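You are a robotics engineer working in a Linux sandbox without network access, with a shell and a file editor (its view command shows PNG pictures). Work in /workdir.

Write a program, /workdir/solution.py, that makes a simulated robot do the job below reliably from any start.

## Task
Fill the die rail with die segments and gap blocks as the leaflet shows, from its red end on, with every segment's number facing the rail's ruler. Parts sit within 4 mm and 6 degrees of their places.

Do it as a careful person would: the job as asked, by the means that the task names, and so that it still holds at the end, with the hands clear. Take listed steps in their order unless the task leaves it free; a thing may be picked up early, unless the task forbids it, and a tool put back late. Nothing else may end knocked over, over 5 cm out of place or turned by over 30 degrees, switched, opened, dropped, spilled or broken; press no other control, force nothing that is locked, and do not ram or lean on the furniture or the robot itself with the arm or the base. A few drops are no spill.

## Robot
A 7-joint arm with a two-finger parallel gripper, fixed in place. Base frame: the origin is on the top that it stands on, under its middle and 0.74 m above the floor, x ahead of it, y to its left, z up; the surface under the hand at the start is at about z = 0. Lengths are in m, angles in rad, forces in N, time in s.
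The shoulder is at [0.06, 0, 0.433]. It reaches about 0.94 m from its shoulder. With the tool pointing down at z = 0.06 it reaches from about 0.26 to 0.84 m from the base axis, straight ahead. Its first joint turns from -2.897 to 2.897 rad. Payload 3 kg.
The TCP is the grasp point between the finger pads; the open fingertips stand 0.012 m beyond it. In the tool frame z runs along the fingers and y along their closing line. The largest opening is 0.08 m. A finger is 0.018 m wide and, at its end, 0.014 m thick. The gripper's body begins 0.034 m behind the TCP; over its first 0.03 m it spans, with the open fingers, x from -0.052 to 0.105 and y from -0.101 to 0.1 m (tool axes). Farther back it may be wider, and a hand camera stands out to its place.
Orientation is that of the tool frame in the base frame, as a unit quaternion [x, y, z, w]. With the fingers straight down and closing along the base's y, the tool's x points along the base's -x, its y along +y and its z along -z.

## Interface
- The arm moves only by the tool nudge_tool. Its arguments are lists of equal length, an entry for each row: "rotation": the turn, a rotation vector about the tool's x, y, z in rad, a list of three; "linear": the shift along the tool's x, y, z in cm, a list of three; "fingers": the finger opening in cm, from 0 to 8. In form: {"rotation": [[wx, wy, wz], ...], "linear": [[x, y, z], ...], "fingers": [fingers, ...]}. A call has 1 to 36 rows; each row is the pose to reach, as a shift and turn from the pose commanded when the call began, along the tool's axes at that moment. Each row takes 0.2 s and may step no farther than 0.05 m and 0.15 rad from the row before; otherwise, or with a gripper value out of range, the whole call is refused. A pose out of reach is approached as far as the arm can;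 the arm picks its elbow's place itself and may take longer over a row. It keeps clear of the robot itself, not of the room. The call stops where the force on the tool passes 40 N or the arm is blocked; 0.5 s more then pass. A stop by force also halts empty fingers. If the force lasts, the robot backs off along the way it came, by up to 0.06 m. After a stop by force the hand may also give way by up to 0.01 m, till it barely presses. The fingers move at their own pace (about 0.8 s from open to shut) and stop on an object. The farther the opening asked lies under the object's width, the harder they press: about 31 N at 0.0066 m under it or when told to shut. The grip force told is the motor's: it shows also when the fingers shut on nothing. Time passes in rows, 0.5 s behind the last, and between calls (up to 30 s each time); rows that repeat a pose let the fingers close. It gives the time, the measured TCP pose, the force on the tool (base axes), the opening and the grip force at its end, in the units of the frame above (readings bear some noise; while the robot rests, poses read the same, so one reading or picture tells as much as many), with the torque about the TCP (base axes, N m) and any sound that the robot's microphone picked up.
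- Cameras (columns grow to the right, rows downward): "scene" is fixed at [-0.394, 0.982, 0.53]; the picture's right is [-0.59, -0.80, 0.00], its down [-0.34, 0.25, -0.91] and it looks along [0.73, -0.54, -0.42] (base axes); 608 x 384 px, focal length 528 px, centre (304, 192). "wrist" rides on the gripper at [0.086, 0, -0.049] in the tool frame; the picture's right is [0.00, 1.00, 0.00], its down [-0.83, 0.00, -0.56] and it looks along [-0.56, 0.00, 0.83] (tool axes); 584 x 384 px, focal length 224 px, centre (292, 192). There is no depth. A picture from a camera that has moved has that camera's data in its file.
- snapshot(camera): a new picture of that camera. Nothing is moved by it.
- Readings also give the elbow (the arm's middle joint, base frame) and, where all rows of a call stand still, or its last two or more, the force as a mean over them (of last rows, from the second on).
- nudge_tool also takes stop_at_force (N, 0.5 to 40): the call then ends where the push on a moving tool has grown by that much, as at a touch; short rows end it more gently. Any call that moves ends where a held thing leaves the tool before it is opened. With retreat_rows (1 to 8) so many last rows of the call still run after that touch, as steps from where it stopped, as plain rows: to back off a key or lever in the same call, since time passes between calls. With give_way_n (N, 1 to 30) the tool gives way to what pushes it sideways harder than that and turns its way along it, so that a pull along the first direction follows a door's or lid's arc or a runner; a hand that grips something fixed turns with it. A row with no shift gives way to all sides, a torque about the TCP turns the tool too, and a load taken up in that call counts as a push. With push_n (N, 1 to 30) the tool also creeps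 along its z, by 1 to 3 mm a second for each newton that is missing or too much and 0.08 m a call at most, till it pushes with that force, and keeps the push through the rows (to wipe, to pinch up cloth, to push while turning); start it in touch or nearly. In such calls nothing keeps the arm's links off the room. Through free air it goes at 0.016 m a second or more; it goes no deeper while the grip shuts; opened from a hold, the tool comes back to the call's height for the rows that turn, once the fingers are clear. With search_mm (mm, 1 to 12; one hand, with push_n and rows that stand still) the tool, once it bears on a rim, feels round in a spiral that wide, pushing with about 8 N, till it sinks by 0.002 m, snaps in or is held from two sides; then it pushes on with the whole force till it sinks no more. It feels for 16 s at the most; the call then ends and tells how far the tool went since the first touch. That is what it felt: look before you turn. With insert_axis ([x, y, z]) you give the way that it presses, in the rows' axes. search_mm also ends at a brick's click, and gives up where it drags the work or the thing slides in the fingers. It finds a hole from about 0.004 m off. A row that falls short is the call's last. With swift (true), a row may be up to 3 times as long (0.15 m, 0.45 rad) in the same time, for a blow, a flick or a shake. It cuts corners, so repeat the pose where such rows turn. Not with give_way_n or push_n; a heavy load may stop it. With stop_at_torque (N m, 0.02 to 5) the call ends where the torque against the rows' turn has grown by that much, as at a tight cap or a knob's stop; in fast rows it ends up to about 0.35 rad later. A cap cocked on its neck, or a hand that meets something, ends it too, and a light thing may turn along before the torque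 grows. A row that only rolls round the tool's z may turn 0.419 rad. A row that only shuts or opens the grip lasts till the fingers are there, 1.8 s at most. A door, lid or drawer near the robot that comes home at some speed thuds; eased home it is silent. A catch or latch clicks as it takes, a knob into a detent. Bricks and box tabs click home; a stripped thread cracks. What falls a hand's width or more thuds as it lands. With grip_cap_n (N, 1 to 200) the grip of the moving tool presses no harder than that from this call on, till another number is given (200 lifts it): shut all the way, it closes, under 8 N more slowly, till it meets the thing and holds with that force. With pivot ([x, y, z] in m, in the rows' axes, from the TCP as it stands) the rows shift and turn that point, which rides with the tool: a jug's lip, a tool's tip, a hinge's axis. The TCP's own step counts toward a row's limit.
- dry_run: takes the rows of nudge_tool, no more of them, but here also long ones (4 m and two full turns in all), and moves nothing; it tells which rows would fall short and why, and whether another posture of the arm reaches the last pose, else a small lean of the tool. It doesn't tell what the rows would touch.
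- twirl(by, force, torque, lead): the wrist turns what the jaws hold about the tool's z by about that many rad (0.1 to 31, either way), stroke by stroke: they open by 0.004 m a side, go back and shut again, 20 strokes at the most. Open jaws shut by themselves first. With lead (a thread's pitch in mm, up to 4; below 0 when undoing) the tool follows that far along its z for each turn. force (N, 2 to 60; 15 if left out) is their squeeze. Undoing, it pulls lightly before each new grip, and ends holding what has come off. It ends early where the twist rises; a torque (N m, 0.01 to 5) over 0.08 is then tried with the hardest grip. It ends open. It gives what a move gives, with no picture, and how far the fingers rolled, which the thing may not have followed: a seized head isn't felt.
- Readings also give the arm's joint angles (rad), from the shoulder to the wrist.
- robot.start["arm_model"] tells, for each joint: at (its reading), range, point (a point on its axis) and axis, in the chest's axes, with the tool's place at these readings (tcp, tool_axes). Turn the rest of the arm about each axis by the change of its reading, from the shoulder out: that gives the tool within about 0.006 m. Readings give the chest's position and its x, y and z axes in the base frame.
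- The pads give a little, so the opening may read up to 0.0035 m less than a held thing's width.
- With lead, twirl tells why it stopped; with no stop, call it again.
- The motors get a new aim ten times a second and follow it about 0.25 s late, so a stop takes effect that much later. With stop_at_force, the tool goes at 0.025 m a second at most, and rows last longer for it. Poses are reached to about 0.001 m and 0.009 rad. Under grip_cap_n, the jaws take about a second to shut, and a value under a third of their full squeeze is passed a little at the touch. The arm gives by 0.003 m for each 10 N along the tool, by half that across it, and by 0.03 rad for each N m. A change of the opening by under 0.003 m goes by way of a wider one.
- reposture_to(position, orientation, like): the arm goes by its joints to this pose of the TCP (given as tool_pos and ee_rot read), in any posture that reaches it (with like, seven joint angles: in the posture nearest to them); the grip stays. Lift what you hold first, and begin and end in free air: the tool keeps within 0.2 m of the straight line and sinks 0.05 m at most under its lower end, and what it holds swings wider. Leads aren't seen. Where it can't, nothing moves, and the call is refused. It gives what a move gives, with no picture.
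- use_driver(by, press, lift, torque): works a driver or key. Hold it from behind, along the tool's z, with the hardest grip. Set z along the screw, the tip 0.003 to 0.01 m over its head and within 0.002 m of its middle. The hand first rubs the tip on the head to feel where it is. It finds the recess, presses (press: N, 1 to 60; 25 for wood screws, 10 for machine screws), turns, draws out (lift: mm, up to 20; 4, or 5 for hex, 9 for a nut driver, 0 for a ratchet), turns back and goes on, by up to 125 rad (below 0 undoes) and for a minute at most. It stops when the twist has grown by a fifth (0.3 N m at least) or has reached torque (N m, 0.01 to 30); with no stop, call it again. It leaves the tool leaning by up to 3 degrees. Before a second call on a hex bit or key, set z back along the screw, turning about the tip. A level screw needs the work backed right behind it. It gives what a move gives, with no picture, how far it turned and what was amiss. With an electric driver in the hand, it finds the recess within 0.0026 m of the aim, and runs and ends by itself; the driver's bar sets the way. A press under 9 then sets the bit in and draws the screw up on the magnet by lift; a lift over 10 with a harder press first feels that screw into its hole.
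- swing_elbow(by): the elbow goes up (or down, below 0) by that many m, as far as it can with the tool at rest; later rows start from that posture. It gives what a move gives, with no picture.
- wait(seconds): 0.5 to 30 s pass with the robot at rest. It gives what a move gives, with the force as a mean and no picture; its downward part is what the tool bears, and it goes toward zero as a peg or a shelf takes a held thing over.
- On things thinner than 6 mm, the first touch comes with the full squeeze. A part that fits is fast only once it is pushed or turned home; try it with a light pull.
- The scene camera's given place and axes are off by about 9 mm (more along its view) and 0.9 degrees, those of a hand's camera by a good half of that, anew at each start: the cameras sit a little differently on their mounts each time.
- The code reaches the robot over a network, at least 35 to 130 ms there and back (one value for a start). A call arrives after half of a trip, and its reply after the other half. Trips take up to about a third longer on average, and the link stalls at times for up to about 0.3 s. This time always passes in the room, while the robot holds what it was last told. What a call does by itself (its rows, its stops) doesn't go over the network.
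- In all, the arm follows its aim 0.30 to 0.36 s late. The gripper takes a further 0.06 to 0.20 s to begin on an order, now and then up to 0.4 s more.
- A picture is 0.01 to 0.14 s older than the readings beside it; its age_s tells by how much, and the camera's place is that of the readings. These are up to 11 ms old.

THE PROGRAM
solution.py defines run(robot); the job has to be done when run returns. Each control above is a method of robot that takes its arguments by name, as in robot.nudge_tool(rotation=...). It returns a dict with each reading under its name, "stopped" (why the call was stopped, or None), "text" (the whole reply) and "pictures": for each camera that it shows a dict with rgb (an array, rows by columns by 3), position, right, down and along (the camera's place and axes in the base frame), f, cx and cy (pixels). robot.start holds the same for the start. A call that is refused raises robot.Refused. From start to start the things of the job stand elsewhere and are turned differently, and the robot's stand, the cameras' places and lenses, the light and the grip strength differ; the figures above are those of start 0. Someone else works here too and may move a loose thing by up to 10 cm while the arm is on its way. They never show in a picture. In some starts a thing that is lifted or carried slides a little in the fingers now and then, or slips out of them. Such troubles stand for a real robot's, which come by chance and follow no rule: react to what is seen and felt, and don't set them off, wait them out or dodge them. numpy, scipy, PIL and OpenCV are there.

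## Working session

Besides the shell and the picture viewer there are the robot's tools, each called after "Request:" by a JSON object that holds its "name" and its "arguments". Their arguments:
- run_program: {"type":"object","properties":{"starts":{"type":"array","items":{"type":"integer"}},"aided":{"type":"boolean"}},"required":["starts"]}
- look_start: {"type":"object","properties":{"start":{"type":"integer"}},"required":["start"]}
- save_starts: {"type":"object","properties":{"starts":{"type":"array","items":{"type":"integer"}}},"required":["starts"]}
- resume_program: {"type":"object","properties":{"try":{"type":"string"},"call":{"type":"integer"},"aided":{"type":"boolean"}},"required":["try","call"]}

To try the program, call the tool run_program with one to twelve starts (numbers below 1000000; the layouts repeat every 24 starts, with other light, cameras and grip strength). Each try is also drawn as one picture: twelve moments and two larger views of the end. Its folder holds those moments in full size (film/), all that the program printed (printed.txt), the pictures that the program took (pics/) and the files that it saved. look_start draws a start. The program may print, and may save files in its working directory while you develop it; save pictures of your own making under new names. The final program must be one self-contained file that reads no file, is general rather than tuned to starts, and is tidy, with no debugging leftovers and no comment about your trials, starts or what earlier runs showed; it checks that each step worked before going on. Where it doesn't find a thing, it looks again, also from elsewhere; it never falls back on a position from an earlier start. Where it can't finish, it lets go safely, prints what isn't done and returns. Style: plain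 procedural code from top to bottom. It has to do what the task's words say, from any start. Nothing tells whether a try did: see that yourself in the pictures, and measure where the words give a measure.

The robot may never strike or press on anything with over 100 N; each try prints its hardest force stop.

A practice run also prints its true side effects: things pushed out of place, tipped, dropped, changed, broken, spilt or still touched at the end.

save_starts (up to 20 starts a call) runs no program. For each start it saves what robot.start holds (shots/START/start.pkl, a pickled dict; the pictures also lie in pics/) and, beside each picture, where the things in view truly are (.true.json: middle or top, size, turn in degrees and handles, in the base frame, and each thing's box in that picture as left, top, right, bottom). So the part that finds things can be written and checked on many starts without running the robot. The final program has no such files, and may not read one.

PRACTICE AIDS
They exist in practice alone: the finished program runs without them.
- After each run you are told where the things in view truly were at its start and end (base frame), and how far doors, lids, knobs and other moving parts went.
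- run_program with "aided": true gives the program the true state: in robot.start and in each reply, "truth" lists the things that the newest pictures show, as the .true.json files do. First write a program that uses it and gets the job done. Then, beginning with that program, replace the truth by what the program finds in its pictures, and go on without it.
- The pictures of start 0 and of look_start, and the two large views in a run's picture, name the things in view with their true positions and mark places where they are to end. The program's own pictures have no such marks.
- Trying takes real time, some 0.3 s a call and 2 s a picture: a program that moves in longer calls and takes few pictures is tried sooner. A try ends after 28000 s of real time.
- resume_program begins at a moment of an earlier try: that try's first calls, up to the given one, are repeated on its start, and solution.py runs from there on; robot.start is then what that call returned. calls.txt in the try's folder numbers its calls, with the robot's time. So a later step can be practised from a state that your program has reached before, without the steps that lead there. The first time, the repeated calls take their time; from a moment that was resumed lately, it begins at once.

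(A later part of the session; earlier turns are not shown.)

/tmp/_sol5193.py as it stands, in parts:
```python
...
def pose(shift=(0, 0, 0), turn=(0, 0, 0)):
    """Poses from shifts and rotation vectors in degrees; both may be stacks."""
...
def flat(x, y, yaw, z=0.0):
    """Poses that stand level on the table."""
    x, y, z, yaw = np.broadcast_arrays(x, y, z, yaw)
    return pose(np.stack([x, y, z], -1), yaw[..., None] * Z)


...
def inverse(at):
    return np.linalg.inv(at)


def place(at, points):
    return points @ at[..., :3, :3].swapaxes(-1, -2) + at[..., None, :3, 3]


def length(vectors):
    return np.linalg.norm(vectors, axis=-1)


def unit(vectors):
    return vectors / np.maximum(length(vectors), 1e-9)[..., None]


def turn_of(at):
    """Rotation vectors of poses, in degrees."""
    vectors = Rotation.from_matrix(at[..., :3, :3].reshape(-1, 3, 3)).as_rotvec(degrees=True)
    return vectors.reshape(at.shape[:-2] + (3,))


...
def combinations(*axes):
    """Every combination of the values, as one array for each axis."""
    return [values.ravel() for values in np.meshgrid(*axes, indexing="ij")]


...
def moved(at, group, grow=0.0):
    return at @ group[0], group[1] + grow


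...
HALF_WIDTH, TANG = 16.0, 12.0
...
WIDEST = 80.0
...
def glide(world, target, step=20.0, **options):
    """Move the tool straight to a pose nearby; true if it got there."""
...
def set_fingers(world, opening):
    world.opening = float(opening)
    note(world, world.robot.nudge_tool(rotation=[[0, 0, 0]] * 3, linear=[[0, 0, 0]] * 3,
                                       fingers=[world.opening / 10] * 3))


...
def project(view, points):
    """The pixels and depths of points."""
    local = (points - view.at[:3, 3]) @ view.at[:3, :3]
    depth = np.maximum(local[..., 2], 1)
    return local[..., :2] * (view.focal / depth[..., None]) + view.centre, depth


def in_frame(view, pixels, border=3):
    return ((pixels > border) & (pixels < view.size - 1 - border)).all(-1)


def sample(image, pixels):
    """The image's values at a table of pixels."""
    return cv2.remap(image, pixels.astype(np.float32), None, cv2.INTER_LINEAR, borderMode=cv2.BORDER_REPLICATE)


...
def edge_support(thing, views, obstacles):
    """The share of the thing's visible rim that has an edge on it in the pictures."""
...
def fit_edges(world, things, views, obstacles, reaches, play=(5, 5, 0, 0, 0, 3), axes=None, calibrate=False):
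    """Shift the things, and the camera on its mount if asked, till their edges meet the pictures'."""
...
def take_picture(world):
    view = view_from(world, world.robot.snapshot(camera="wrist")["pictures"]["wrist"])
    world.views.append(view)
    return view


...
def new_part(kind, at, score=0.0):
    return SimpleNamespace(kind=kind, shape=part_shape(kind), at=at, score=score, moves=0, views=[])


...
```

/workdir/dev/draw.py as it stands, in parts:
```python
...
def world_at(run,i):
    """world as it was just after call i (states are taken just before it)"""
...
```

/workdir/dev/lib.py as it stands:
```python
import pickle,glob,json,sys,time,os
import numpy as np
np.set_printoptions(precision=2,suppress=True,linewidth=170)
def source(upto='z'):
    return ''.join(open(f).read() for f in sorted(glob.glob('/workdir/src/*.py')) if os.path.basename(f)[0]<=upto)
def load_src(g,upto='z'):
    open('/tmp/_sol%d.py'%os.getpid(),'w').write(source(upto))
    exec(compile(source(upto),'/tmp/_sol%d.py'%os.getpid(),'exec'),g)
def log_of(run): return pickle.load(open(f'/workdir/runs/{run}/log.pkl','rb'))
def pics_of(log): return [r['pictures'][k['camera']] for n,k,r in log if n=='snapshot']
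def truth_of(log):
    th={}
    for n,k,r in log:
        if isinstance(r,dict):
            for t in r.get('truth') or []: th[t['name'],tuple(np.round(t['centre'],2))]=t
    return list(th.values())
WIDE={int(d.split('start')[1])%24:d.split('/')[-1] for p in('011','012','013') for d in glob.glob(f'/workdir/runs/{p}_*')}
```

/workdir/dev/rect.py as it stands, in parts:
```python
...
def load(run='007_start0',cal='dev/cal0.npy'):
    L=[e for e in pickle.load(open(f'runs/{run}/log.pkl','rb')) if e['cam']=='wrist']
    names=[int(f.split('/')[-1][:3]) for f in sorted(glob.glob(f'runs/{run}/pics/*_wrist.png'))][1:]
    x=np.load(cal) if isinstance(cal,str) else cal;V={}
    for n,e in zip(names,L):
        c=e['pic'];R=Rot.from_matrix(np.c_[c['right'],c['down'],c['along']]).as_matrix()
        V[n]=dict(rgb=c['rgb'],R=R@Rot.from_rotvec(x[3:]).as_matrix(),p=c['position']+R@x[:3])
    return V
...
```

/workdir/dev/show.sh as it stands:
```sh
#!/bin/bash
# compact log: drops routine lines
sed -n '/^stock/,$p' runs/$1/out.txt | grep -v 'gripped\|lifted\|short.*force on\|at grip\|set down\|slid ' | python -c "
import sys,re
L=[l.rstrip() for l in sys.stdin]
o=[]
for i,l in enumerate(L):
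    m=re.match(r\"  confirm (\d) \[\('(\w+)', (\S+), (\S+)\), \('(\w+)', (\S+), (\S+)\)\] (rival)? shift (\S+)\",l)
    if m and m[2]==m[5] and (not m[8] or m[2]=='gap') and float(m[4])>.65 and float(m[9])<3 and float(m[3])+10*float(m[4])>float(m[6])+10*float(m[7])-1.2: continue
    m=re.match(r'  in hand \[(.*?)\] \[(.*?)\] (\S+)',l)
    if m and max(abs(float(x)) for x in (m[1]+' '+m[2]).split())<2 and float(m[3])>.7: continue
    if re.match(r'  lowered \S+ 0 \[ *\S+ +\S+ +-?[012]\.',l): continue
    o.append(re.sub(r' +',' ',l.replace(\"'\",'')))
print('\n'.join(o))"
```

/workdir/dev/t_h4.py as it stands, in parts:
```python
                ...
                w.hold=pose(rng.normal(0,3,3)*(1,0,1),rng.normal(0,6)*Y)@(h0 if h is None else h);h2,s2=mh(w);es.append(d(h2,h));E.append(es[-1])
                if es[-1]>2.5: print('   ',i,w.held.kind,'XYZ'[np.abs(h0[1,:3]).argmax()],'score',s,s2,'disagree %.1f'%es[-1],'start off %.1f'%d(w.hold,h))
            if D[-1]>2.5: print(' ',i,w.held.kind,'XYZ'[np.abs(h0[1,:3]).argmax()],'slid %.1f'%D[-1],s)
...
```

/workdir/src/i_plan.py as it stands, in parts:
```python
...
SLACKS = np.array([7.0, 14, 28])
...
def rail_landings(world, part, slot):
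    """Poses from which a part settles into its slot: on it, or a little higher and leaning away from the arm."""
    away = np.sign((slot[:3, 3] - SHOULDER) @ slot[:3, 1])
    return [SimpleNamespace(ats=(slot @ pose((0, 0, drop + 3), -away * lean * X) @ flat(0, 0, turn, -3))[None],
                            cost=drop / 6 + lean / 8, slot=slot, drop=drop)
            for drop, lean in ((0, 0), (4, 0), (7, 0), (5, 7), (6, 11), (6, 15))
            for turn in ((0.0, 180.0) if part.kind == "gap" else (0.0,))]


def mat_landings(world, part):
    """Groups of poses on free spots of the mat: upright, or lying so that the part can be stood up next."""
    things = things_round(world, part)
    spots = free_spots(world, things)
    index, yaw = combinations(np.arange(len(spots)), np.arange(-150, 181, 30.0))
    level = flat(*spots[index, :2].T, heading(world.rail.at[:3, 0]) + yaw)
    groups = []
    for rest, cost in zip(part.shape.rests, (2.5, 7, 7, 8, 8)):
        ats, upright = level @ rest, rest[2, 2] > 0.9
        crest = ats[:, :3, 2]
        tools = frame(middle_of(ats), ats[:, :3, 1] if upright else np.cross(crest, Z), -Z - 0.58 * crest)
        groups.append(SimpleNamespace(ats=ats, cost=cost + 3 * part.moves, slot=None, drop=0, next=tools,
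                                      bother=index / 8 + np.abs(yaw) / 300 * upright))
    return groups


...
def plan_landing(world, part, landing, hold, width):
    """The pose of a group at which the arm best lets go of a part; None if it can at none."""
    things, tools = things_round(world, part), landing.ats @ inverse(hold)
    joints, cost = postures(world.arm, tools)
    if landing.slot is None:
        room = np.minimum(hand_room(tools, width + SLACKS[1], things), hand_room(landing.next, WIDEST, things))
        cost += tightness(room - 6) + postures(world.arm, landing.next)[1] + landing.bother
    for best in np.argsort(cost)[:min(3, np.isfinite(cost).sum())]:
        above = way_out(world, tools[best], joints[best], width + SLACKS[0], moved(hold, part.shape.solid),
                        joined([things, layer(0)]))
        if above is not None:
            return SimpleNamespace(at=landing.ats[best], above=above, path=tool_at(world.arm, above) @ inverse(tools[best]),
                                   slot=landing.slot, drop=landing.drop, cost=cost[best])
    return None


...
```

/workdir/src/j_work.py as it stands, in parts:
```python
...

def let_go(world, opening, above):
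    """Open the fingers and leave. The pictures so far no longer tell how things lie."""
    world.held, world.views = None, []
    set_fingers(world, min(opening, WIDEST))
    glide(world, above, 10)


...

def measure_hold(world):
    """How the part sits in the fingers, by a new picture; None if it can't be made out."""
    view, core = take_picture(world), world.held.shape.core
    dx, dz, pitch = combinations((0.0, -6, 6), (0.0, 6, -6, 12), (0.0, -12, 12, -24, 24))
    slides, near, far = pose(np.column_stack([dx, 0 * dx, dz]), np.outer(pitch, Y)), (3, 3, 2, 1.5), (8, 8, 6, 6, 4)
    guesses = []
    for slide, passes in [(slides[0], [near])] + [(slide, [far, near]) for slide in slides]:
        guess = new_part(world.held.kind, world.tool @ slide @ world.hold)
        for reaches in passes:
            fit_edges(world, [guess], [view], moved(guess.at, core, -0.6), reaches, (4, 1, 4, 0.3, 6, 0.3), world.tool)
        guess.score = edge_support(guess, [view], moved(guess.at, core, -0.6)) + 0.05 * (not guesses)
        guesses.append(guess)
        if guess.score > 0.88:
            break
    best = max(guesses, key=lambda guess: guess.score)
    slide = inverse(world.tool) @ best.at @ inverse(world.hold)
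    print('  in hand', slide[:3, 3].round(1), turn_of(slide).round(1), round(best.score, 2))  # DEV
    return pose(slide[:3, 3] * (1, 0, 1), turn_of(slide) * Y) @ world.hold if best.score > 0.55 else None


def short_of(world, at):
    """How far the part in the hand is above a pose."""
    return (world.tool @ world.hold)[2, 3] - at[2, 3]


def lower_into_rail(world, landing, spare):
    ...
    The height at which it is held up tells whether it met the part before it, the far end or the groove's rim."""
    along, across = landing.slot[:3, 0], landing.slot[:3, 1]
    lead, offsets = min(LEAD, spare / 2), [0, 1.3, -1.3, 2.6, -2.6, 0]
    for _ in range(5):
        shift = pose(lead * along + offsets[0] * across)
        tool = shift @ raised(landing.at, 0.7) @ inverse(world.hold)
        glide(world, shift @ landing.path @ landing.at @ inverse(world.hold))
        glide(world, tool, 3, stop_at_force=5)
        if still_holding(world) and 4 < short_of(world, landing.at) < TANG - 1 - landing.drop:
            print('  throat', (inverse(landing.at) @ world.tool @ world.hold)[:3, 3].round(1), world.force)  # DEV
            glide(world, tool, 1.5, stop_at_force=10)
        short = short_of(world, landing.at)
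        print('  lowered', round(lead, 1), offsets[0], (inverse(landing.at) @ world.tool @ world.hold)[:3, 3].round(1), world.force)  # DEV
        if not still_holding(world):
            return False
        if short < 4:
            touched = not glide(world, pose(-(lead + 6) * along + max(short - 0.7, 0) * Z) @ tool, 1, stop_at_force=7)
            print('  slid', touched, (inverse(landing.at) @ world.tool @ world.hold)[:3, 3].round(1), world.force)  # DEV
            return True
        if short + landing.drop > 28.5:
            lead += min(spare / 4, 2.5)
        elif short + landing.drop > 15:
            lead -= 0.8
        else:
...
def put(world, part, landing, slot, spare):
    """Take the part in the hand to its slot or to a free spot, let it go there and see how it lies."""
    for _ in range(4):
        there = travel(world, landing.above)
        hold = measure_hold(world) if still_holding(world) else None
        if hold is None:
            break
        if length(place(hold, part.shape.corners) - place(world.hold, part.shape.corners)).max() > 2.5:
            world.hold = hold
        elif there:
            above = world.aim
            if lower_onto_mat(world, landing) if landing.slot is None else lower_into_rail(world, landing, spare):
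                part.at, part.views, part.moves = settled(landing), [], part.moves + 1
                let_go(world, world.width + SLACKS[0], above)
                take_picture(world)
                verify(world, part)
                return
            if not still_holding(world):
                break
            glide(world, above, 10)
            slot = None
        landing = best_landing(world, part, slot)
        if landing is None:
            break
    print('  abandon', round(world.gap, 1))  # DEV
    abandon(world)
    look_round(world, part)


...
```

```bash
cd /workdir && python - <<'EOF'
def sub(f, a, b, n=1):
    s = open(f).read()
    assert s.count(a) == n, (f, a, s.count(a))
    open(f, 'w').write(s.replace(a, b))
f='/workdir/src/j_work.py'
s=open(f).read()
a=s.index('def measure_hold');b=s.index('def short_of')
s=s[:a]+'''def drift(world, hold):
    """How far the part in the hand would have slid, at its farthest corner, if it were held so."""
    return length(place(hold, world.held.shape.corners) - place(world.hold, world.held.shape.corners)).max()


def measure_hold(world):
    """How the part sits in the fingers, by a new picture; None if it can't be made out.

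    The farther a fit lies from the way the part was gripped, the better its edges have to be."""
    view, core = take_picture(world), world.held.shape.core
    dx, dz, pitch = combinations((0.0, -6, 6), (0.0, 6, -6, 12), (0.0, -12, 12, -24, 24))
    slides, near, far = pose(np.column_stack([dx, 0 * dx, dz]), np.outer(pitch, Y)), (3, 3, 2, 1.5), (8, 8, 6, 6, 4)
    fits = []
    for slide, passes in [(slides[0], [near])] + [(slide, [far, near]) for slide in slides]:
        guess = new_part(world.held.kind, world.tool @ slide @ world.hold)
        for reaches in passes:
            fit_edges(world, [guess], [view], moved(guess.at, core, -0.6), reaches, (4, 1, 4, 0.3, 6, 0.3), world.tool)
        slide = inverse(world.tool) @ guess.at @ inverse(world.hold)
        hold = pose(slide[:3, 3] * (1, 0, 1), turn_of(slide) * Y) @ world.hold
        support = edge_support(guess, [view], moved(guess.at, core, -0.6))
        fits.append((support - min(drift(world, hold) / 40, 0.2), support, hold))
        if fits[-1][0] > 0.74:
            break
    _, support, hold = max(fits, key=lambda fit: fit[0])
    print('  in hand', (hold @ inverse(world.hold))[:3, 3].round(1), turn_of(hold @ inverse(world.hold)).round(1), round(drift(world, hold), 1), round(support, 2))  # DEV
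    return hold if support > 0.5 else None


'''+s[b:]
open(f,'w').write(s)
sub(f,'if length(place(hold, part.shape.corners) - place(world.hold, part.shape.corners)).max() > 2.5:','if drift(world, hold) > 4:')
sub(f,'4 < short_of(world, landing.at) < TANG - 1 - landing.drop','3 < short_of(world, landing.at) < TANG - landing.drop')
sub(f,'if short < 4:','if short < 5.5 - landing.drop / 4:')
sub(f,'''                let_go(world, world.width + SLACKS[0], above)
                take_picture''','''                let_go(world, world.width + SLACKS[0], above, landing.aside)
                take_picture''')
sub(f,'''def let_go(world, opening, above):
    """Open the fingers and leave. The pictures so far no longer tell how things lie."""
    world.held, world.views = None, []
    set_fingers(world, min(opening, WIDEST))
''','''def let_go(world, opening, above, aside=None):
    """Open the fingers and leave; with a step aside first, one finger rights a part that was let go leaning.

    The pictures so far no longer tell how things lie."""
    world.held, world.views = None, []
    set_fingers(world, min(opening, WIDEST))
    if aside is not None:
        glide(world, pose(aside) @ world.aim, 2, stop_at_force=6)
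''')
f='/workdir/src/i_plan.py'
sub(f,'''    return [SimpleNamespace(ats=(slot @ pose((0, 0, drop + 3), -away * lean * X) @ flat(0, 0, turn, -3))[None],
                            cost=drop / 6 + lean / 8, slot=slot, drop=drop)
            for drop, lean in ((0, 0), (4, 0), (7, 0), (5, 7), (6, 11), (6, 15))
            for turn in ((0.0, 180.0) if part.kind == "gap" else (0.0,))]
''','''    landings = []
    for drop, lean in ((0, 0), (4, 0), (7, 0), (5, 7), (6, 11), (6, 15)):
        at = slot @ pose((0, 0, drop + 3), -away * lean * X) @ pose(-3 * Z)
        aside = -away * (SLACKS[0] / 2 + 0.3 * lean) * at[:3, 1] if lean else None
        landings += [SimpleNamespace(ats=(at @ flat(0, 0, turn))[None], cost=drop / 6 + lean / 8, slot=slot, drop=drop,
                                     aside=aside) for turn in ((0.0, 180.0) if part.kind == "gap" else (0.0,))]
    return landings
''')
sub(f,'slot=None, drop=0, next=tools,','slot=None, drop=0, aside=None, next=tools,')
sub(f,'slot=landing.slot, drop=landing.drop, cost=cost[best])','slot=landing.slot, drop=landing.drop, aside=landing.aside, cost=cost[best])')
s=open('/workdir/dev/show.sh').read().replace(r"\[(.*?)\] (\S+)',l)",r"\[(.*?)\] \S+ (\S+)',l)").replace("split())<2 and float(m[3])>.7","split())<2.5 and float(m[3])>.65")
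open('/workdir/dev/show.sh','w').write(s)
EOF
sed -i 's/>2.5: print/>4: print/' dev/t_h4.py
export OMP_NUM_THREADS=1 OPENBLAS_NUM_THREADS=1; (python dev/t_h4.py 018_start106 018_start124 017_start99 > /tmp/o1 2>&1 & python dev/t_h4.py 018_start137 018_start126 017_start114 >/tmp/o2 2>&1; wait); cat /tmp/o1 /tmp/o2 | cut -c1-80; dev/mk.sh dev/shim.py
```

```text
018_start106 25 median drift 1.1 median err 0.1 70 s
    156 red Z score 0.67 0.56 disagree 4.4 start off 5.7
    420 blue X score 0.61 0.69 disagree 7.2 start off 10.0
    420 blue X score 0.61 0.69 disagree 7.1 start off 4.7
  656 black Y slid 4.5 0.88
018_start124 24 median drift 1.0 median err 0.1 79 s
    147 gap Y score 0.84 0.83 disagree 7.1 start off 6.5
    309 black X score 0.59 0.7 disagree 4.9 start off 4.3
    309 black X score 0.59 0.7 disagree 5.0 start off 10.3
017_start99 12 median drift 0.9 median err 0.2 21 s
    404 gap X score 0.73 0.76 disagree 6.9 start off 8.8
    406 gap X score 0.74 0.75 disagree 4.2 start off 7.0
    464 black X score 0.76 0.54 disagree 6.7 start off 8.2
018_start137 16 median drift 0.9 median err 0.3 43 s
    226 red Y score 0.78 0.79 disagree 6.1 start off 5.2
    302 gap X score 0.78 0.83 disagree 19.8 start off 6.2
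    302 gap X score 0.78 0.83 disagree 20.0 start off 8.2
    341 gap X score 0.89 0.86 disagree 5.3 start off 7.7
    462 gap X score 0.71 0.71 disagree 5.5 start off 7.9
  462 gap X slid 5.1 0.71
    464 gap X score 0.71 0.69 disagree 8.9 start off 8.0
018_start126 17 median drift 1.1 median err 0.2 48 s
    242 purple X score 0.89 0.88 disagree 6.3 start off 6.8
017_start114 12 median drift 1.4 median err 0.1 31 s
```

Request:
{"name": "run_program", "arguments": {"starts": [130,148,121,125,129,120,134,127], "aided": true}}

```text
start 130: the program ran to its end; ended at 1427 s after 646 calls; force stops 0; side effects: none; picture: runs/019_start130/film.png
truly, at the start (base frame, m): red die segment middle [0.4, 0.449, 0.021], turned -123.0 degrees; white die segment middle [0.251, 0.049, 0.021], turned -105.0 degrees; gap block middle [0.153, 0.456, 0.015], turned -138.0 degrees; blue die segment middle [0.397, 0.238, 0.021], turned 61.0 degrees; orange die segment middle [0.25, 0.363, 0.016], turned 3.0 degrees; green die segment middle [0.322, 0.223, 0.021], turned -89.0 degrees; gap block middle [0.216, -0.163, 0.015], turned 142.0 degrees; purple die segment middle [0.424, 0.359, 0.021], turned -102.0 degrees; black die segment middle [0.457, -0.023, 0.021], turned -130.0 degrees; leaflet middle [0.588, 0.233, 0.133], turned -90.0 degrees; teal die segment middle [0.33, -0.18, 0.03], turned -90.0 degrees
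truly, at the end (base frame, m): red die segment middle [0.215, 0.359, 0.043], turned -90.0 degrees; white die segment middle [0.215, 0.324, 0.043], turned -90.0 degrees; gap block middle [0.215, 0.191, 0.037], turned 90.0 degrees; blue die segment middle [0.215, 0.269, 0.043], turned -90.0 degrees; orange die segment middle [0.215, 0.241, 0.043], turned -90.0 degrees; green die segment middle [0.215, 0.219, 0.043], turned -90.0 degrees; gap block middle [0.215, 0.301, 0.037], turned -90.0 degrees; purple die segment middle [0.215, 0.166, 0.043], turned -90.0 degrees; black die segment middle [0.215, 0.136, 0.043], turned -90.0 degrees; leaflet middle [0.588, 0.233, 0.133], turned -90.0 degrees; teal die segment middle [0.33, -0.18, 0.03], turned -90.0 degrees
confirm 2 [('black', 3.0, 0.83), ('black', 3.7, 0.82)]  shift 1.1
The rail is filled: red, white, gap, blue, orange, green, gap, purple, black
real 1529 s, cpu 252 s, calls 647

start 148: the program ran to its end; ended at 824 s after 375 calls; force stops 0; side effects: none; picture: runs/019_start148/film.png
truly, at the start (base frame, m): red die segment middle [0.388, 0.456, 0.021], turned 80.0 degrees; white die segment middle [0.265, 0.233, 0.021], turned -126.0 degrees; gap block middle [0.275, 0.636, 0.016], turned 26.0 degrees; blue die segment middle [0.401, -0.044, 0.016], turned 32.0 degrees; orange die segment middle [0.414, 0.704, 0.021], turned -50.0 degrees; green die segment middle [0.279, 0.077, 0.021], turned -14.0 degrees; gap block middle [0.387, 0.065, 0.015], turned 168.0 degrees; purple die segment middle [0.252, 0.547, 0.021], turned -48.0 degrees; black die segment middle [0.329, 0.316, 0.021], turned 7.0 degrees; leaflet middle [0.554, 0.235, 0.133], turned -99.0 degrees
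truly, at the end (base frame, m): red die segment middle [0.215, 0.409, 0.043], turned -90.0 degrees; white die segment middle [0.215, 0.374, 0.043], turned -90.0 degrees; gap block middle [0.215, 0.241, 0.037], turned -90.0 degrees; blue die segment middle [0.215, 0.319, 0.043], turned -90.0 degrees; orange die segment middle [0.215, 0.291, 0.043], turned -90.0 degrees; green die segment middle [0.215, 0.269, 0.043], turned -90.0 degrees; gap block middle [0.215, 0.351, 0.037], turned -90.0 degrees; purple die segment middle [0.215, 0.216, 0.043], turned -90.0 degrees; black die segment middle [0.215, 0.186, 0.043], turned -90.0 degrees; leaflet middle [0.554, 0.235, 0.133], turned -99.0 degrees
confirm 2 [('black', 3.0, 0.69), ('black', 3.3, 0.68)]  shift 0.2
The rail is filled: red, white, gap, blue, orange, green, gap, purple, black
real 927 s, cpu 143 s, calls 376

start 121: the program ran to its end; ended at 759 s after 352 calls; force stops 0; side effects: none; picture: runs/019_start121/film.png
truly, at the start (base frame, m): red die segment middle [0.413, -0.291, 0.021], turned -89.0 degrees; white die segment middle [0.15, -0.158, 0.021], turned 108.0 degrees; gap block middle [0.653, -0.051, 0.015], turned -109.0 degrees; blue die segment middle [0.36, -0.26, 0.021], turned 177.0 degrees; orange die segment middle [0.665, -0.297, 0.021], turned -145.0 degrees; green die segment middle [0.503, -0.167, 0.016], turned -50.0 degrees; gap block middle [0.08, -0.306, 0.015], turned -47.0 degrees; purple die segment middle [0.595, -0.067, 0.021], turned -163.0 degrees; black die segment middle [0.544, -0.301, 0.016], turned 42.0 degrees; pink die segment middle [0.64, -0.23, 0.03], turned -180.0 degrees
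truly, at the end (base frame, m): red die segment middle [0.509, -0.115, 0.043], turned 180.0 degrees; white die segment middle [0.474, -0.115, 0.043], turned 180.0 degrees; gap block middle [0.342, -0.115, 0.037], turned 0.0 degrees; blue die segment middle [0.419, -0.115, 0.043], turned 180.0 degrees; orange die segment middle [0.392, -0.115, 0.043], turned 180.0 degrees; green die segment middle [0.369, -0.115, 0.043], turned 180.0 degrees; gap block middle [0.452, -0.115, 0.037], turned 0.0 degrees; purple die segment middle [0.317, -0.115, 0.043], turned -180.0 degrees; black die segment middle [0.286, -0.115, 0.043], turned -180.0 degrees; pink die segment middle [0.64, -0.23, 0.03], turned -180.0 degrees
confirm 2 [('black', 4.4, 0.84), ('black', 4.8, 0.83)]  shift 0.7
The rail is filled: red, white, gap, blue, orange, green, gap, purple, black
real 843 s, cpu 133 s, calls 353

start 125: the program ran to its end; ended at 981 s after 449 calls; force stops 0; side effects: none; picture: runs/019_start125/film.png
truly, at the start (base frame, m): red die segment middle [0.759, 0.185, 0.016], turned -178.0 degrees; white die segment middle [0.166, -0.071, 0.021], turned -5.0 degrees; gap block middle [0.455, 0.051, 0.015], turned 165.0 degrees; blue die segment middle [0.366, -0.249, 0.021], turned 45.0 degrees; orange die segment middle [0.632, 0.278, 0.021], turned 173.0 degrees; green die segment middle [0.407, -0.159, 0.021], turned 13.0 degrees; gap block middle [0.309, -0.339, 0.015], turned -132.0 degrees; purple die segment middle [0.549, -0.062, 0.021], turned 28.0 degrees; black die segment middle [0.276, -0.07, 0.021], turned 88.0 degrees; pink die segment middle [0.651, 0.184, 0.03], turned -135.0 degrees; leaflet middle [0.722, -0.087, 0.133],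 turned -133.0 degrees
truly, at the end (base frame, m): red die segment middle [0.477, 0.172, 0.043], turned -135.0 degrees; white die segment middle [0.452, 0.148, 0.043], turned -135.0 degrees; gap block middle [0.436, 0.132, 0.037], turned 45.0 degrees; blue die segment middle [0.413, 0.109, 0.043], turned -135.0 degrees; orange die segment middle [0.393, 0.09, 0.043], turned -135.0 degrees; green die segment middle [0.378, 0.073, 0.043], turned -135.0 degrees; gap block middle [0.358, 0.054, 0.037], turned 45.0 degrees; purple die segment middle [0.341, 0.036, 0.043], turned -135.0 degrees; black die segment middle [0.319, 0.015, 0.043], turned -135.0 degrees; pink die segment middle [0.651, 0.184, 0.03], turned -135.0 degrees; leaflet middle [0.722, -0.087, 0.133], turned -133.0 degrees
confirm 3 [('black', 2.8, 0.81), ('black', 3.0, 0.81)]  shift 0.5
The rail is filled: red, white, gap, blue, orange, green, gap, purple, black
real 1031 s, cpu 151 s, calls 450

start 129: the program ran to its end; ended at 779 s after 346 calls; force stops 0; side effects: none; picture: runs/019_start129/film.png
truly, at the start (base frame, m): red die segment middle [0.343, 0.65, 0.021], turned 153.0 degrees; white die segment middle [0.212, 0.334, 0.021], turned 56.0 degrees; gap block middle [0.133, 0.791, 0.015], turned -103.0 degrees; blue die segment middle [0.209, 0.164, 0.016], turned 118.0 degrees; orange die segment middle [0.35, 0.4, 0.021], turned 33.0 degrees; green die segment middle [0.206, 0.098, 0.016], turned 114.0 degrees; gap block middle [0.353, 0.095, 0.015], turned -148.0 degrees; purple die segment middle [0.085, 0.581, 0.021], turned -169.0 degrees; black die segment middle [0.283, 0.374, 0.021], turned 62.0 degrees; leaflet middle [0.502, 0.291,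 0.133], turned -87.0 degrees; teal die segment middle [0.28, -0.03, 0.03], turned -90.0 degrees
truly, at the end (base frame, m): red die segment middle [0.165, 0.509, 0.043], turned -90.0 degrees; white die segment middle [0.165, 0.474, 0.043], turned -90.0 degrees; gap block middle [0.165, 0.341, 0.037], turned 90.0 degrees; blue die segment middle [0.165, 0.419, 0.043], turned -90.0 degrees; orange die segment middle [0.165, 0.391, 0.043], turned -90.0 degrees; green die segment middle [0.165, 0.369, 0.043], turned -90.0 degrees; gap block middle [0.165, 0.451, 0.037], turned -90.0 degrees; purple die segment middle [0.165, 0.316, 0.043], turned -90.0 degrees; black die segment middle [0.165, 0.286, 0.043], turned -90.0 degrees; leaflet middle [0.502, 0.291, 0.133], turned -87.0 degrees; teal die segment middle [0.28, -0.03, 0.03], turned -90.0 degrees
confirm 3 [('black', 3.3, 0.78), ('black', 3.3, 0.78)]  shift 0.1
The rail is filled: red, white, gap, blue, orange, green, gap, purple, black
real 880 s, cpu 120 s, calls 347

start 120: the program ran to its end; ended at 905 s after 391 calls; force stops 0; side effects: none; picture: runs/019_start120/film.png
truly, at the start (base frame, m): red die segment middle [0.447, 0.752, 0.021], turned 26.0 degrees; white die segment middle [0.4, -0.013, 0.016], turned 103.0 degrees; gap block middle [0.279, 0.71, 0.015], turned 66.0 degrees; blue die segment middle [0.278, 0.453, 0.021], turned -109.0 degrees; orange die segment middle [0.481, 0.593, 0.021], turned -30.0 degrees; green die segment middle [0.414, 0.197, 0.021], turned -4.0 degrees; gap block middle [0.412, 0.122, 0.015], turned -115.0 degrees; purple die segment middle [0.145, 0.62, 0.021], turned 91.0 degrees; black die segment middle [0.365, 0.385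, 0.021], turned 144.0 degrees; leaflet middle [0.564, 0.328, 0.133], turned -90.0 degrees; pink die segment middle [0.33, 0.64, 0.03], turned -90.0 degrees
truly, at the end (base frame, m): red die segment middle [0.215, 0.509, 0.043], turned -90.0 degrees; white die segment middle [0.215, 0.474, 0.043], turned -90.0 degrees; gap block middle [0.215, 0.342, 0.037], turned 90.0 degrees; blue die segment middle [0.215, 0.419, 0.043], turned -90.0 degrees; orange die segment middle [0.215, 0.392, 0.043], turned -90.0 degrees; green die segment middle [0.215, 0.369, 0.043], turned -90.0 degrees; gap block middle [0.215, 0.452, 0.037], turned -90.0 degrees; purple die segment middle [0.215, 0.317, 0.043], turned -90.0 degrees; black die segment middle [0.215, 0.286, 0.043], turned -90.0 degrees; leaflet middle [0.564, 0.328, 0.133], turned -90.0 degrees; pink die segment middle [0.33, 0.64, 0.03], turned -90.0 degrees
confirm 3 [('black', 2.8, 0.78), ('black', 2.8, 0.78)]  shift 0.5
The rail is filled: red, white, gap, blue, orange, green, gap, purple, black
real 982 s, cpu 162 s, calls 392

start 134: the program ran to its end; ended at 642 s after 299 calls; force stops 0; side effects: none; picture: runs/019_start134/film.png
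truly, at the start (base frame, m): red die segment middle [0.772, -0.401, 0.016], turned -2.0 degrees; white die segment middle [0.367, -0.323, 0.021], turned 41.0 degrees; gap block middle [0.496, -0.279, 0.015], turned -156.0 degrees; blue die segment middle [0.424, -0.386, 0.021], turned -147.0 degrees; orange die segment middle [0.784, -0.232, 0.021], turned 116.0 degrees; green die segment middle [0.381, -0.268, 0.021], turned 123.0 degrees; gap block middle [0.058, -0.379, 0.015], turned -8.0 degrees; purple die segment middle [0.35, -0.393, 0.021], turned -103.0 degrees; black die segment middle [0.191, -0.402, 0.021], turned -118.0 degrees; pink die segment middle [0.64, -0.33, 0.03], turned -180.0 degrees
truly, at the end (base frame, m): red die segment middle [0.509, -0.215, 0.043], turned -180.0 degrees; white die segment middle [0.474, -0.215, 0.043], turned -180.0 degrees; gap block middle [0.342, -0.215, 0.037], turned 0.0 degrees; blue die segment middle [0.419, -0.215, 0.043], turned 180.0 degrees; orange die segment middle [0.392, -0.215, 0.043], turned 180.0 degrees; green die segment middle [0.369, -0.215, 0.043], turned 180.0 degrees; gap block middle [0.452, -0.215, 0.037], turned 0.0 degrees; purple die segment middle [0.317, -0.215, 0.043], turned 180.0 degrees; black die segment middle [0.287, -0.215, 0.043], turned 180.0 degrees; pink die segment middle [0.64, -0.33, 0.03], turned -180.0 degrees
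confirm 2 [('black', 2.7, 0.82), ('black', 3.8, 0.8)]  shift 1.6
The rail is filled: red, white, gap, blue, orange, green, gap, purple, black
real 718 s, cpu 99 s, calls 300

start 127: the program ran to its end; ended at 663 s after 290 calls; force stops 0; side effects: none; picture: runs/019_start127/film.png
truly, at the start (base frame, m): red die segment middle [0.292, 0.468, 0.021], turned 162.0 degrees; white die segment middle [0.048, 0.235, 0.021], turned 29.0 degrees; gap block middle [0.339, 0.778, 0.015], turned -30.0 degrees; blue die segment middle [0.381, 0.068, 0.021], turned 122.0 degrees; orange die segment middle [0.313, 0.637, 0.021], turned 176.0 degrees; gap block middle [0.394, -0.008, 0.015], turned -51.0 degrees; purple die segment middle [0.194, 0.375, 0.021], turned -113.0 degrees; black die segment middle [0.25, 0.373, 0.021], turned -91.0 degrees; leaflet middle [0.448, 0.364, 0.133], turned -93.0 degrees; pink die segment middle [0.23, 0.59, 0.03], turned -90.0 degrees
truly, at the end (base frame, m): red die segment middle [0.115, 0.459, 0.043], turned -90.0 degrees; white die segment middle [0.115, 0.424, 0.043], turned -90.0 degrees; blue die segment middle [0.115, 0.369, 0.043], turned -90.0 degrees; orange die segment middle [0.115, 0.342, 0.043], turned -90.0 degrees; green die segment middle [0.115, 0.319, 0.043], turned -90.0 degrees; gap block middle [0.115, 0.401, 0.037], turned 90.0 degrees; purple die segment middle [0.115, 0.267, 0.043], turned -90.0 degrees; black die segment middle [0.115, 0.236, 0.043], turned -90.0 degrees; leaflet middle [0.448, 0.364, 0.133], turned -93.0 degrees; pink die segment middle [0.23, 0.59, 0.03], turned -90.0 degrees
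confirm 2 [('black', 3.0, 0.82), ('black', 3.0, 0.84)]  shift 0.4
The rail is filled: red, white, gap, blue, orange, green, gap, purple, black
real 739 s, cpu 111 s, calls 291
```

```bash
cd /workdir && cat > dev/brief.sh <<'EOF'
#!/bin/bash
for r in "$@"; do echo == $r $(sed '/^stock/,$d' runs/$r/out.txt | grep -c 'short\|no route\|refused') early; dev/show.sh $r | grep -v '^spot\|^inspect\|^The rail is' | grep -v 'guess . \[([a-z]*, \(-\|0\.[0-5]\)' | sed 's/ cost.* call / @/; s/ tilt / t/; s/\[[-0-9. ]*\] op [0-9.]* //; s/; the commanded.*call/ @/; s/^stock \([0-9]*\).*/stock \1/' | cut -c1-110 | awk '/^[0-9] /{printf "%s | ",$0;next}{print}' ; echo; done
EOF
chmod +x dev/brief.sh; dev/brief.sh 019_start130 019_start125 019_start120
```

```text
== 019_start130 0 early
stock 31
0 red Y t0 rail 0 @77 | 1 white X t30 mat 0 @91 |  short 55.4 the held thing left the tool @ 101
 abandon 0.0
restock False
 guess 2 [(white, 2.1, 0.41, L), (white, 2.0, 0.39, L)] [ -57. -285. 22.] -0.9
 guess 3 [(white, 7.7, 0.83, ), (white, 6.8, 0.74, )] [ -52. -292. 10.] 0.0
1 white Y t30 mat 0 @141 |  pick failed 41.0
 guess 2 [(white, 7.5, 0.85, ), (teal, 6.9, 0.85, )] [ -52. -293. 10.] 0.0
1 white Y t0 mat 0 @154 | 1 white Y t30 mat 0 @167 |  in hand [ 0.2 0. -1.3] [-0. -4.5 -0. ] 3.6 0.89
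1 white Y t0 rail 0 @185 | 2 gap Y t20 rail 0 @203 |  throat [ 3.5 0.2 10.3] [-0.2 0.5 -0.6]
3 blue Y t0 rail 0 @222 |  throat [ 3.9 -0.8 8.1] [-1.4 0.7 -2.8]
4 orange Z t10 mat 0 @237 | 4 orange X t30 mat 0 @251 | 4 orange Y t20 rail 0 @267 |  throat [3.7 0.1 7.7] [-1.8 0.1 -0.9]
5 green X t0 mat 0 @289 | 5 green Y t10 rail 5 @303 | 6 gap X t0 mat 0 @320 | 6 gap Y t0 rail 6 @343 | 7 purple X t0 mat 0 @361 | 7 purple Y t10 rail 6 @375 | 8 black Y t0 mat 0 @392 |  short 61.7 the held thing left the tool @ 401
 abandon 0.0
restock False
 guess 2 [(black, 10.8, 0.82, ), (black, 9.9, 0.8, )] [ 91. 205. 16.] 0.0
 guess 3 [(black, 11.2, 0.77, ), (black, 10.0, 0.75, )] [ 91. 205. 16.] 0.0
 guess 2 [(teal, 2.7, 0.9, ), (white, 2.4, 0.82, )] [563. 115. 31.] 1.0
 guess 2 [(pink, 8.2, 0.92, ), (pink, 5.9, 0.72, )] [-107. 114. 31.] 1.0
8 black X t0 mat 0 @470 |  confirm 1 [(black, 9.4, 0.84), (black, 11.3, 0.68)] rival shift 0.4
 abandon 0.2
 guess 2 [(black, 10.2, 0.83, ), (black, 9.2, 0.74, )] [ -90. -110. 16.] 0.0
8 black X t30 mat 0 @486 |  confirm 1 [(black, 9.7, 0.65), (black, 10.2, 0.91)] rival shift 0.3
 confirm 3 [(black, 9.9, 0.72), (black, 9.5, 0.79)] rival shift 0.3
 in hand [-1.2 0. 2.2] [ 0. 11.3 0. ] 7.8 0.73
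 confirm 1 [(black, -7.4, 0.08), (green, 0.9, 0.53)] rival shift 2.3
 confirm 3 [(black, -5.1, 0.17), (green, 3.7, 0.38)] rival shift 3.7
 guess 3 [(black, 9.5, 0.8, ), (black, 9.0, 0.55, )] [-135. -115. 16.] 0.0
8 black X t30 mat 0 @524 |  short 13.7 the held thing left the tool @ 542
 abandon 0.0
 guess 2 [(black, 9.6, 0.81, ), (black, 8.8, 0.81, )] [ 26. -76. 16.] 0.0
 guess 3 [(black, 10.2, 0.81, ), (black, 9.6, 0.83, )] [ 26. -76. 16.] 0.0
 guess 4 [(black, 10.4, 0.79, ), (black, 10.0, 0.81, )] [ 26. -76. 16.] 0.0
8 black X t0 mat 0 @560 |  confirm 1 [(black, 9.1, 0.77), (black, 11.1, 0.66)] rival shift 1.1
8 black X t30 mat 0 @573 |  confirm 1 [(black, 9.9, 0.74), (black, 10.3, 0.87)] rival shift 0.7
 confirm 3 [(black, 9.6, 0.75), (black, 9.5, 0.81)] rival shift 0.4
 in hand [-1.9 -0. 0.9] [-0. 3.3 0. ] 2.8 0.65
 confirm 1 [(black, 8.1, 0.73), (black, 9.2, 0.92)] rival shift 0.9
 confirm 3 [(black, 6.9, 0.68), (black, 8.4, 0.78)] rival shift 0.9
 guess 3 [(black, 8.5, 0.75, ), (black, 6.9, 0.66, )] [ -90. -114. 22.] 1.0
8 black X t0 mat 0 @607 | 8 black Y t10 rail 6 @620 | 
== 019_start125 0 early
stock 31
0 red X t0 mat 0 @86 | 0 red X t30 mat 0 @103 | 0 red Y t0 rail 0 @118 | 1 white Y t50 mat 0 @134 |  in hand [-1.7 -0. 1. ] [-0. 2.5 -0. ] 2.7 0.91
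1 white Y t0 rail 0 @148 | 2 gap Y t0 rail 0 @164 |  pick failed 0.0
 guess 2 [(gap, 6.5, 0.89, ), (gap, 4.3, 0.63, )] [463. 251. 8.] -1.0
2 gap Y t10 rail 0 @179 |  pick failed 0.2
 guess 2 [(gap, 6.5, 0.95, ), (gap, 4.9, 0.51, )] [174. 106. 22.] 1.0
2 gap X t0 mat 0 @194 | 2 gap Y t0 rail 0 @208 |  in hand [-0.7 -0. 9.3] [ 0. 3.9 -0. ] 10.3 0.87
3 blue Y t0 rail 0 @224 | 4 orange Y t0 rail 0 @240 |  short 0.5 the held thing left the tool @ 247
 abandon 0.0
 guess 2 [(orange, 6.8, 0.8, ), (orange, 5.9, 0.69, )] [-67. -34. 8.] 0.0
4 orange Z t10 mat 0 @256 | 4 orange Y t30 mat 0 @269 |  in hand [-1.4 0. -1. ] [ 0. -3.3 -0. ] 3.7 0.84
4 orange Y t0 rail 0 @287 | 5 green Y t0 rail 0 @304 | 6 gap X t30 mat 0 @318 |  short 27.8 stopped in row 12: the held thing left the tool @ 335
 abandon 0.3
 guess 2 [(gap, 6.5, 0.92, ), (gap, 4.9, 0.63, )] [ 11. -181. 16.] 0.0
6 gap X t30 mat 0 @343 | 6 gap Y t0 rail 0 @375 | 7 purple X t0 mat 0 @392 | 7 purple Y t10 rail 0 @407 | 8 black Y t30 rail 0 @422 | 
== 019_start120 0 early
stock 34
0 red Y t30 rail 0 @100 | 1 white X t30 mat 0 @120 |  in hand [-6.2 -0. 12.5] [-0. 49.2 0. ] 32.6 0.52
 in hand [0.2 0. 0.1] [-0. -1.1 -0. ] 0.7 0.59
 confirm 1 [(white, 1.7, 0.53), (white, 6.5, 0.64)] rival shift 1.0
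 confirm 3 [(white, 2.5, 0.3), (white, 6.6, 0.72)] rival shift 1.3
 guess 3 [(white, 6.7, 0.72, ), (white, 5.4, 0.65, )] [ 55. -121. 19.] 0.7
1 white X t20 mat 0 @158 |  confirm 1 [(white, 6.7, 0.64), (white, 6.0, 0.84)] rival shift 0.3
 confirm 3 [(white, 5.9, 0.65), (white, 5.9, 0.65)] shift 0.3
 in hand [-0.4 -0. -0.8] [-0. -2.6 0. ] 1.9 0.51
1 white Y t0 rail 0 @178 | 2 gap Y t0 rail 0 @193 |  in hand [-0.9 -0. 3.6] [-0. 4. -0.] 4.7 0.87
3 blue Y t20 rail 0 @211 | 4 orange Y t10 rail 0 @225 |  confirm 1 [(orange, 4.2, 0.6), (orange, 4.2, 0.6)] shift 0.9
 in hand [ 1.4 0. -1.5] [-0. -1.3 0. ] 2.2 0.64
5 green Y t0 rail 0 @242 | 6 gap X t0 mat 0 @258 |  in hand [-0.1 0. -2.3] [-0. -4. 0.] 3.0 0.75
6 gap Y t0 rail 0 @276 | 7 purple Y t0 rail 0 @291 | 8 black Y t0 rail 0 @308 |  short 15.2 the held thing left the tool @ 315
 abandon 0.1
 guess 2 [(black, 8.6, 0.63, ), (black, 9.6, 0.49, L)] [138. 69. 16.] 0.0
8 black X t0 mat 0 @328 |  confirm 1 [(black, 9.8, 0.76), (black, 12.5, 0.53)] rival shift 0.2
 confirm 1 [(black, 9.1, 0.7), (black, 11.9, 0.62)] rival shift 0.5
8 black X t30 mat 0 @346 |  in hand [-2.1 -0. 0.1] [-0. 2.5 -0. ] 2.7 0.77
8 black Y t0 rail 0 @364 |  throat [ 0.8 -0.1 6.3] [ 0.1 -0.1 -3.3]
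```

```bash
cd /workdir && cat > /tmp/t.py <<'EOF'
import sys;sys.path.insert(0,'dev')
from lib import *
load_src(globals());exec(open('dev/draw.py').read())
run='019_start130';log=log_of(run);S=pickle.load(open(f'runs/{run}/states.pkl','rb'))
rail=S[100]['fix'][0]
for i in list(range(97,104))+list(range(398,403)):
    n,k,r=log[i]
    if 'tool_pos' in r: print(i,n,r['time_s'],np.array(r['tool_pos'])*1000,'aim',np.round(np.array(k.get('position',[0,0,0]))*1000),r['finger_gap'])
H=[]
for d in glob.glob('runs/019*'):
    log=log_of(d[5:]);S=pickle.load(open(f'{d}/states.pkl','rb'));h=[];v=[]
    for i in S:
        n,k,r=log[i]
        if n=='reposture_to' and S[i]['held'] and isinstance(r,dict):
            p=next(log[j][2] for j in range(i-1,0,-1) if 'tool_pos' in log[j][2]);h.append(k['position'][2]*1000);v.append((length(np.array(r['tool_pos'])-p['tool_pos'])*1000,r['time_s']-p['time_s']))
    v=np.array(v);print(d[-3:],'hops',len(h),'z>170:',sorted(int(x) for x in h if x>170),'longest',v[np.argsort(-v[:,0])[:3]].round(1).tolist())
EOF
python /tmp/t.py; ls runs/019_start130/film
```

```text
97 nudge_tool 206.6 [251.5  49.1 104.1] aim [0 0 0] 0.02
98 reposture_to 208.6 [271.  182.6 104.8] aim [271. 182. 104.] 0.02
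99 reposture_to 210.5 [197.7 326.2 112.3] aim [198. 326. 112.] 0.02
100 reposture_to 212.4 [ 34.8 424.9 128.5] aim [ 35. 425. 128.] 0.0
101 reposture_to 213.2 [ 34.9 425.2 128.4] aim [ 32. 475. 104.] 0.0
102 nudge_tool 214.9 [ 34.9 425.2 128.4] aim [0 0 0] 0.0272
103 nudge_tool 216.0 [ 34.7 425.1 130.5] aim [0 0 0] 0.0272
398 nudge_tool 847.9 [457.9 -22.6 104. ] aim [0 0 0] 0.032
399 reposture_to 849.2 [458.2 -23.1 144.6] aim [458. -23. 144.] 0.032
400 reposture_to 852.3 [392.1 286.5 126.1] aim [392. 287. 127.] 0.032
401 reposture_to 854.2 [160.5 458.3 108.7] aim [101. 474. 105.] 0.0
402 nudge_tool 856.0 [163.8 458.1 108.9] aim [0 0 0] 0.0389
127 hops 27 z>170: [209] longest [[249.0, 2.7], [235.3, 2.1], [233.6, 2.6]]
121 hops 27 z>170: [222, 222] longest [[378.0, 2.0], [264.3, 2.1], [262.4, 2.1]]
148 hops 35 z>170: [170, 170, 172, 218, 224, 237, 296, 348] longest [[338.1, 2.4], [337.3, 4.5], [265.5, 2.4]]
125 hops 42 z>170: [179, 220, 222] longest [[326.4, 3.3], [273.2, 2.8], [272.4, 1.6]]
129 hops 34 z>170: [] longest [[512.9, 2.0], [290.9, 1.7], [226.3, 1.9]]
134 hops 24 z>170: [174, 209, 222] longest [[275.0, 2.0], [258.6, 2.2], [257.3, 2.1]]
120 hops 38 z>170: [172, 222, 226, 227, 352] longest [[264.3, 2.4], [263.9, 2.9], [247.3, 1.7]]
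130 hops 48 z>170: [219, 222, 222, 222, 222] longest [[367.9, 2.7], [344.1, 2.2], [317.1, 3.1]]
00_0s.png
01_45s.png
02_98s.png
03_162s.png
04_227s.png
05_319s.png
06_503s.png
07_696s.png
08_863s.png
09_1013s.png
10_1254s.png
11_1427s.png
```

View /workdir/runs/019_start130/film.png

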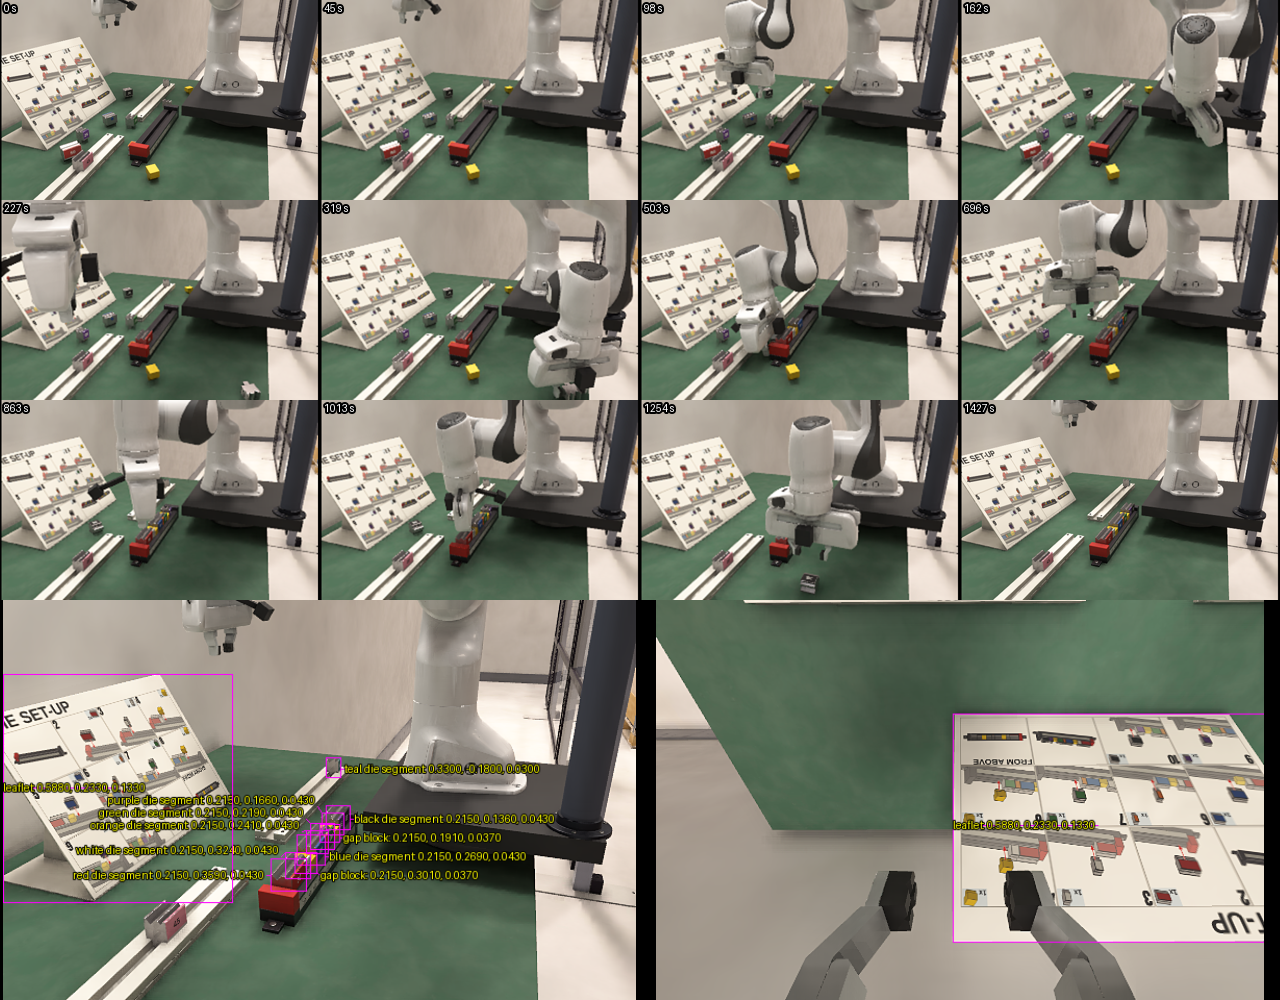

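```bash
cd /workdir && cat > /tmp/t.py <<'EOF'
import sys;sys.path.insert(0,'dev')
from lib import *
load_src(globals());exec(open('dev/draw.py').read())
ims=[]
for run in ['019_start130','019_start125','019_start134','019_start127','019_start121','019_start120']:
    w=world_at(run,len(log_of(run))-1)
    xs,ys=np.arange(-900,901,4.),np.arange(600,-601,-4.)
    P=place(w.rail.at,np.stack(np.meshgrid(xs+134,ys,[0.]),-1)[:,:,0].reshape(-1,3)).reshape(len(ys),len(xs),3);acc=[]
    for v in w.views[:60]:
        px,d=project(v,P);ok=in_frame(v,px)&(d>30)&(unit(v.at[:3,3]-P)[...,2]>.25);acc.append(np.where(ok[...,None],sample(v.rgb,px),np.nan))
    import warnings;warnings.simplefilter('ignore')
    im=np.nan_to_num(np.nanmedian(acc,0)).astype('u1').copy()
    for x in range(-800,801,200): cv2.line(im,((x+900)//4,0),((x+900)//4,300),(255,0,255),1)
    for y in range(-400,601,200): cv2.line(im,(0,(600-y)//4),(450,(600-y)//4),(255,0,255),1)
    b=inverse(w.rail.at)[:3,3];cv2.circle(im,(int((b[0]-134+900)/4),int((600-b[1])/4)),5,(255,255,0),-1);ims.append(im)
cv2.imwrite('dev/a.png',np.vstack([np.hstack(ims[:3]),np.hstack(ims[3:])])[...,::-1])
EOF
python /tmp/t.py
```

```text
(no output)
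```

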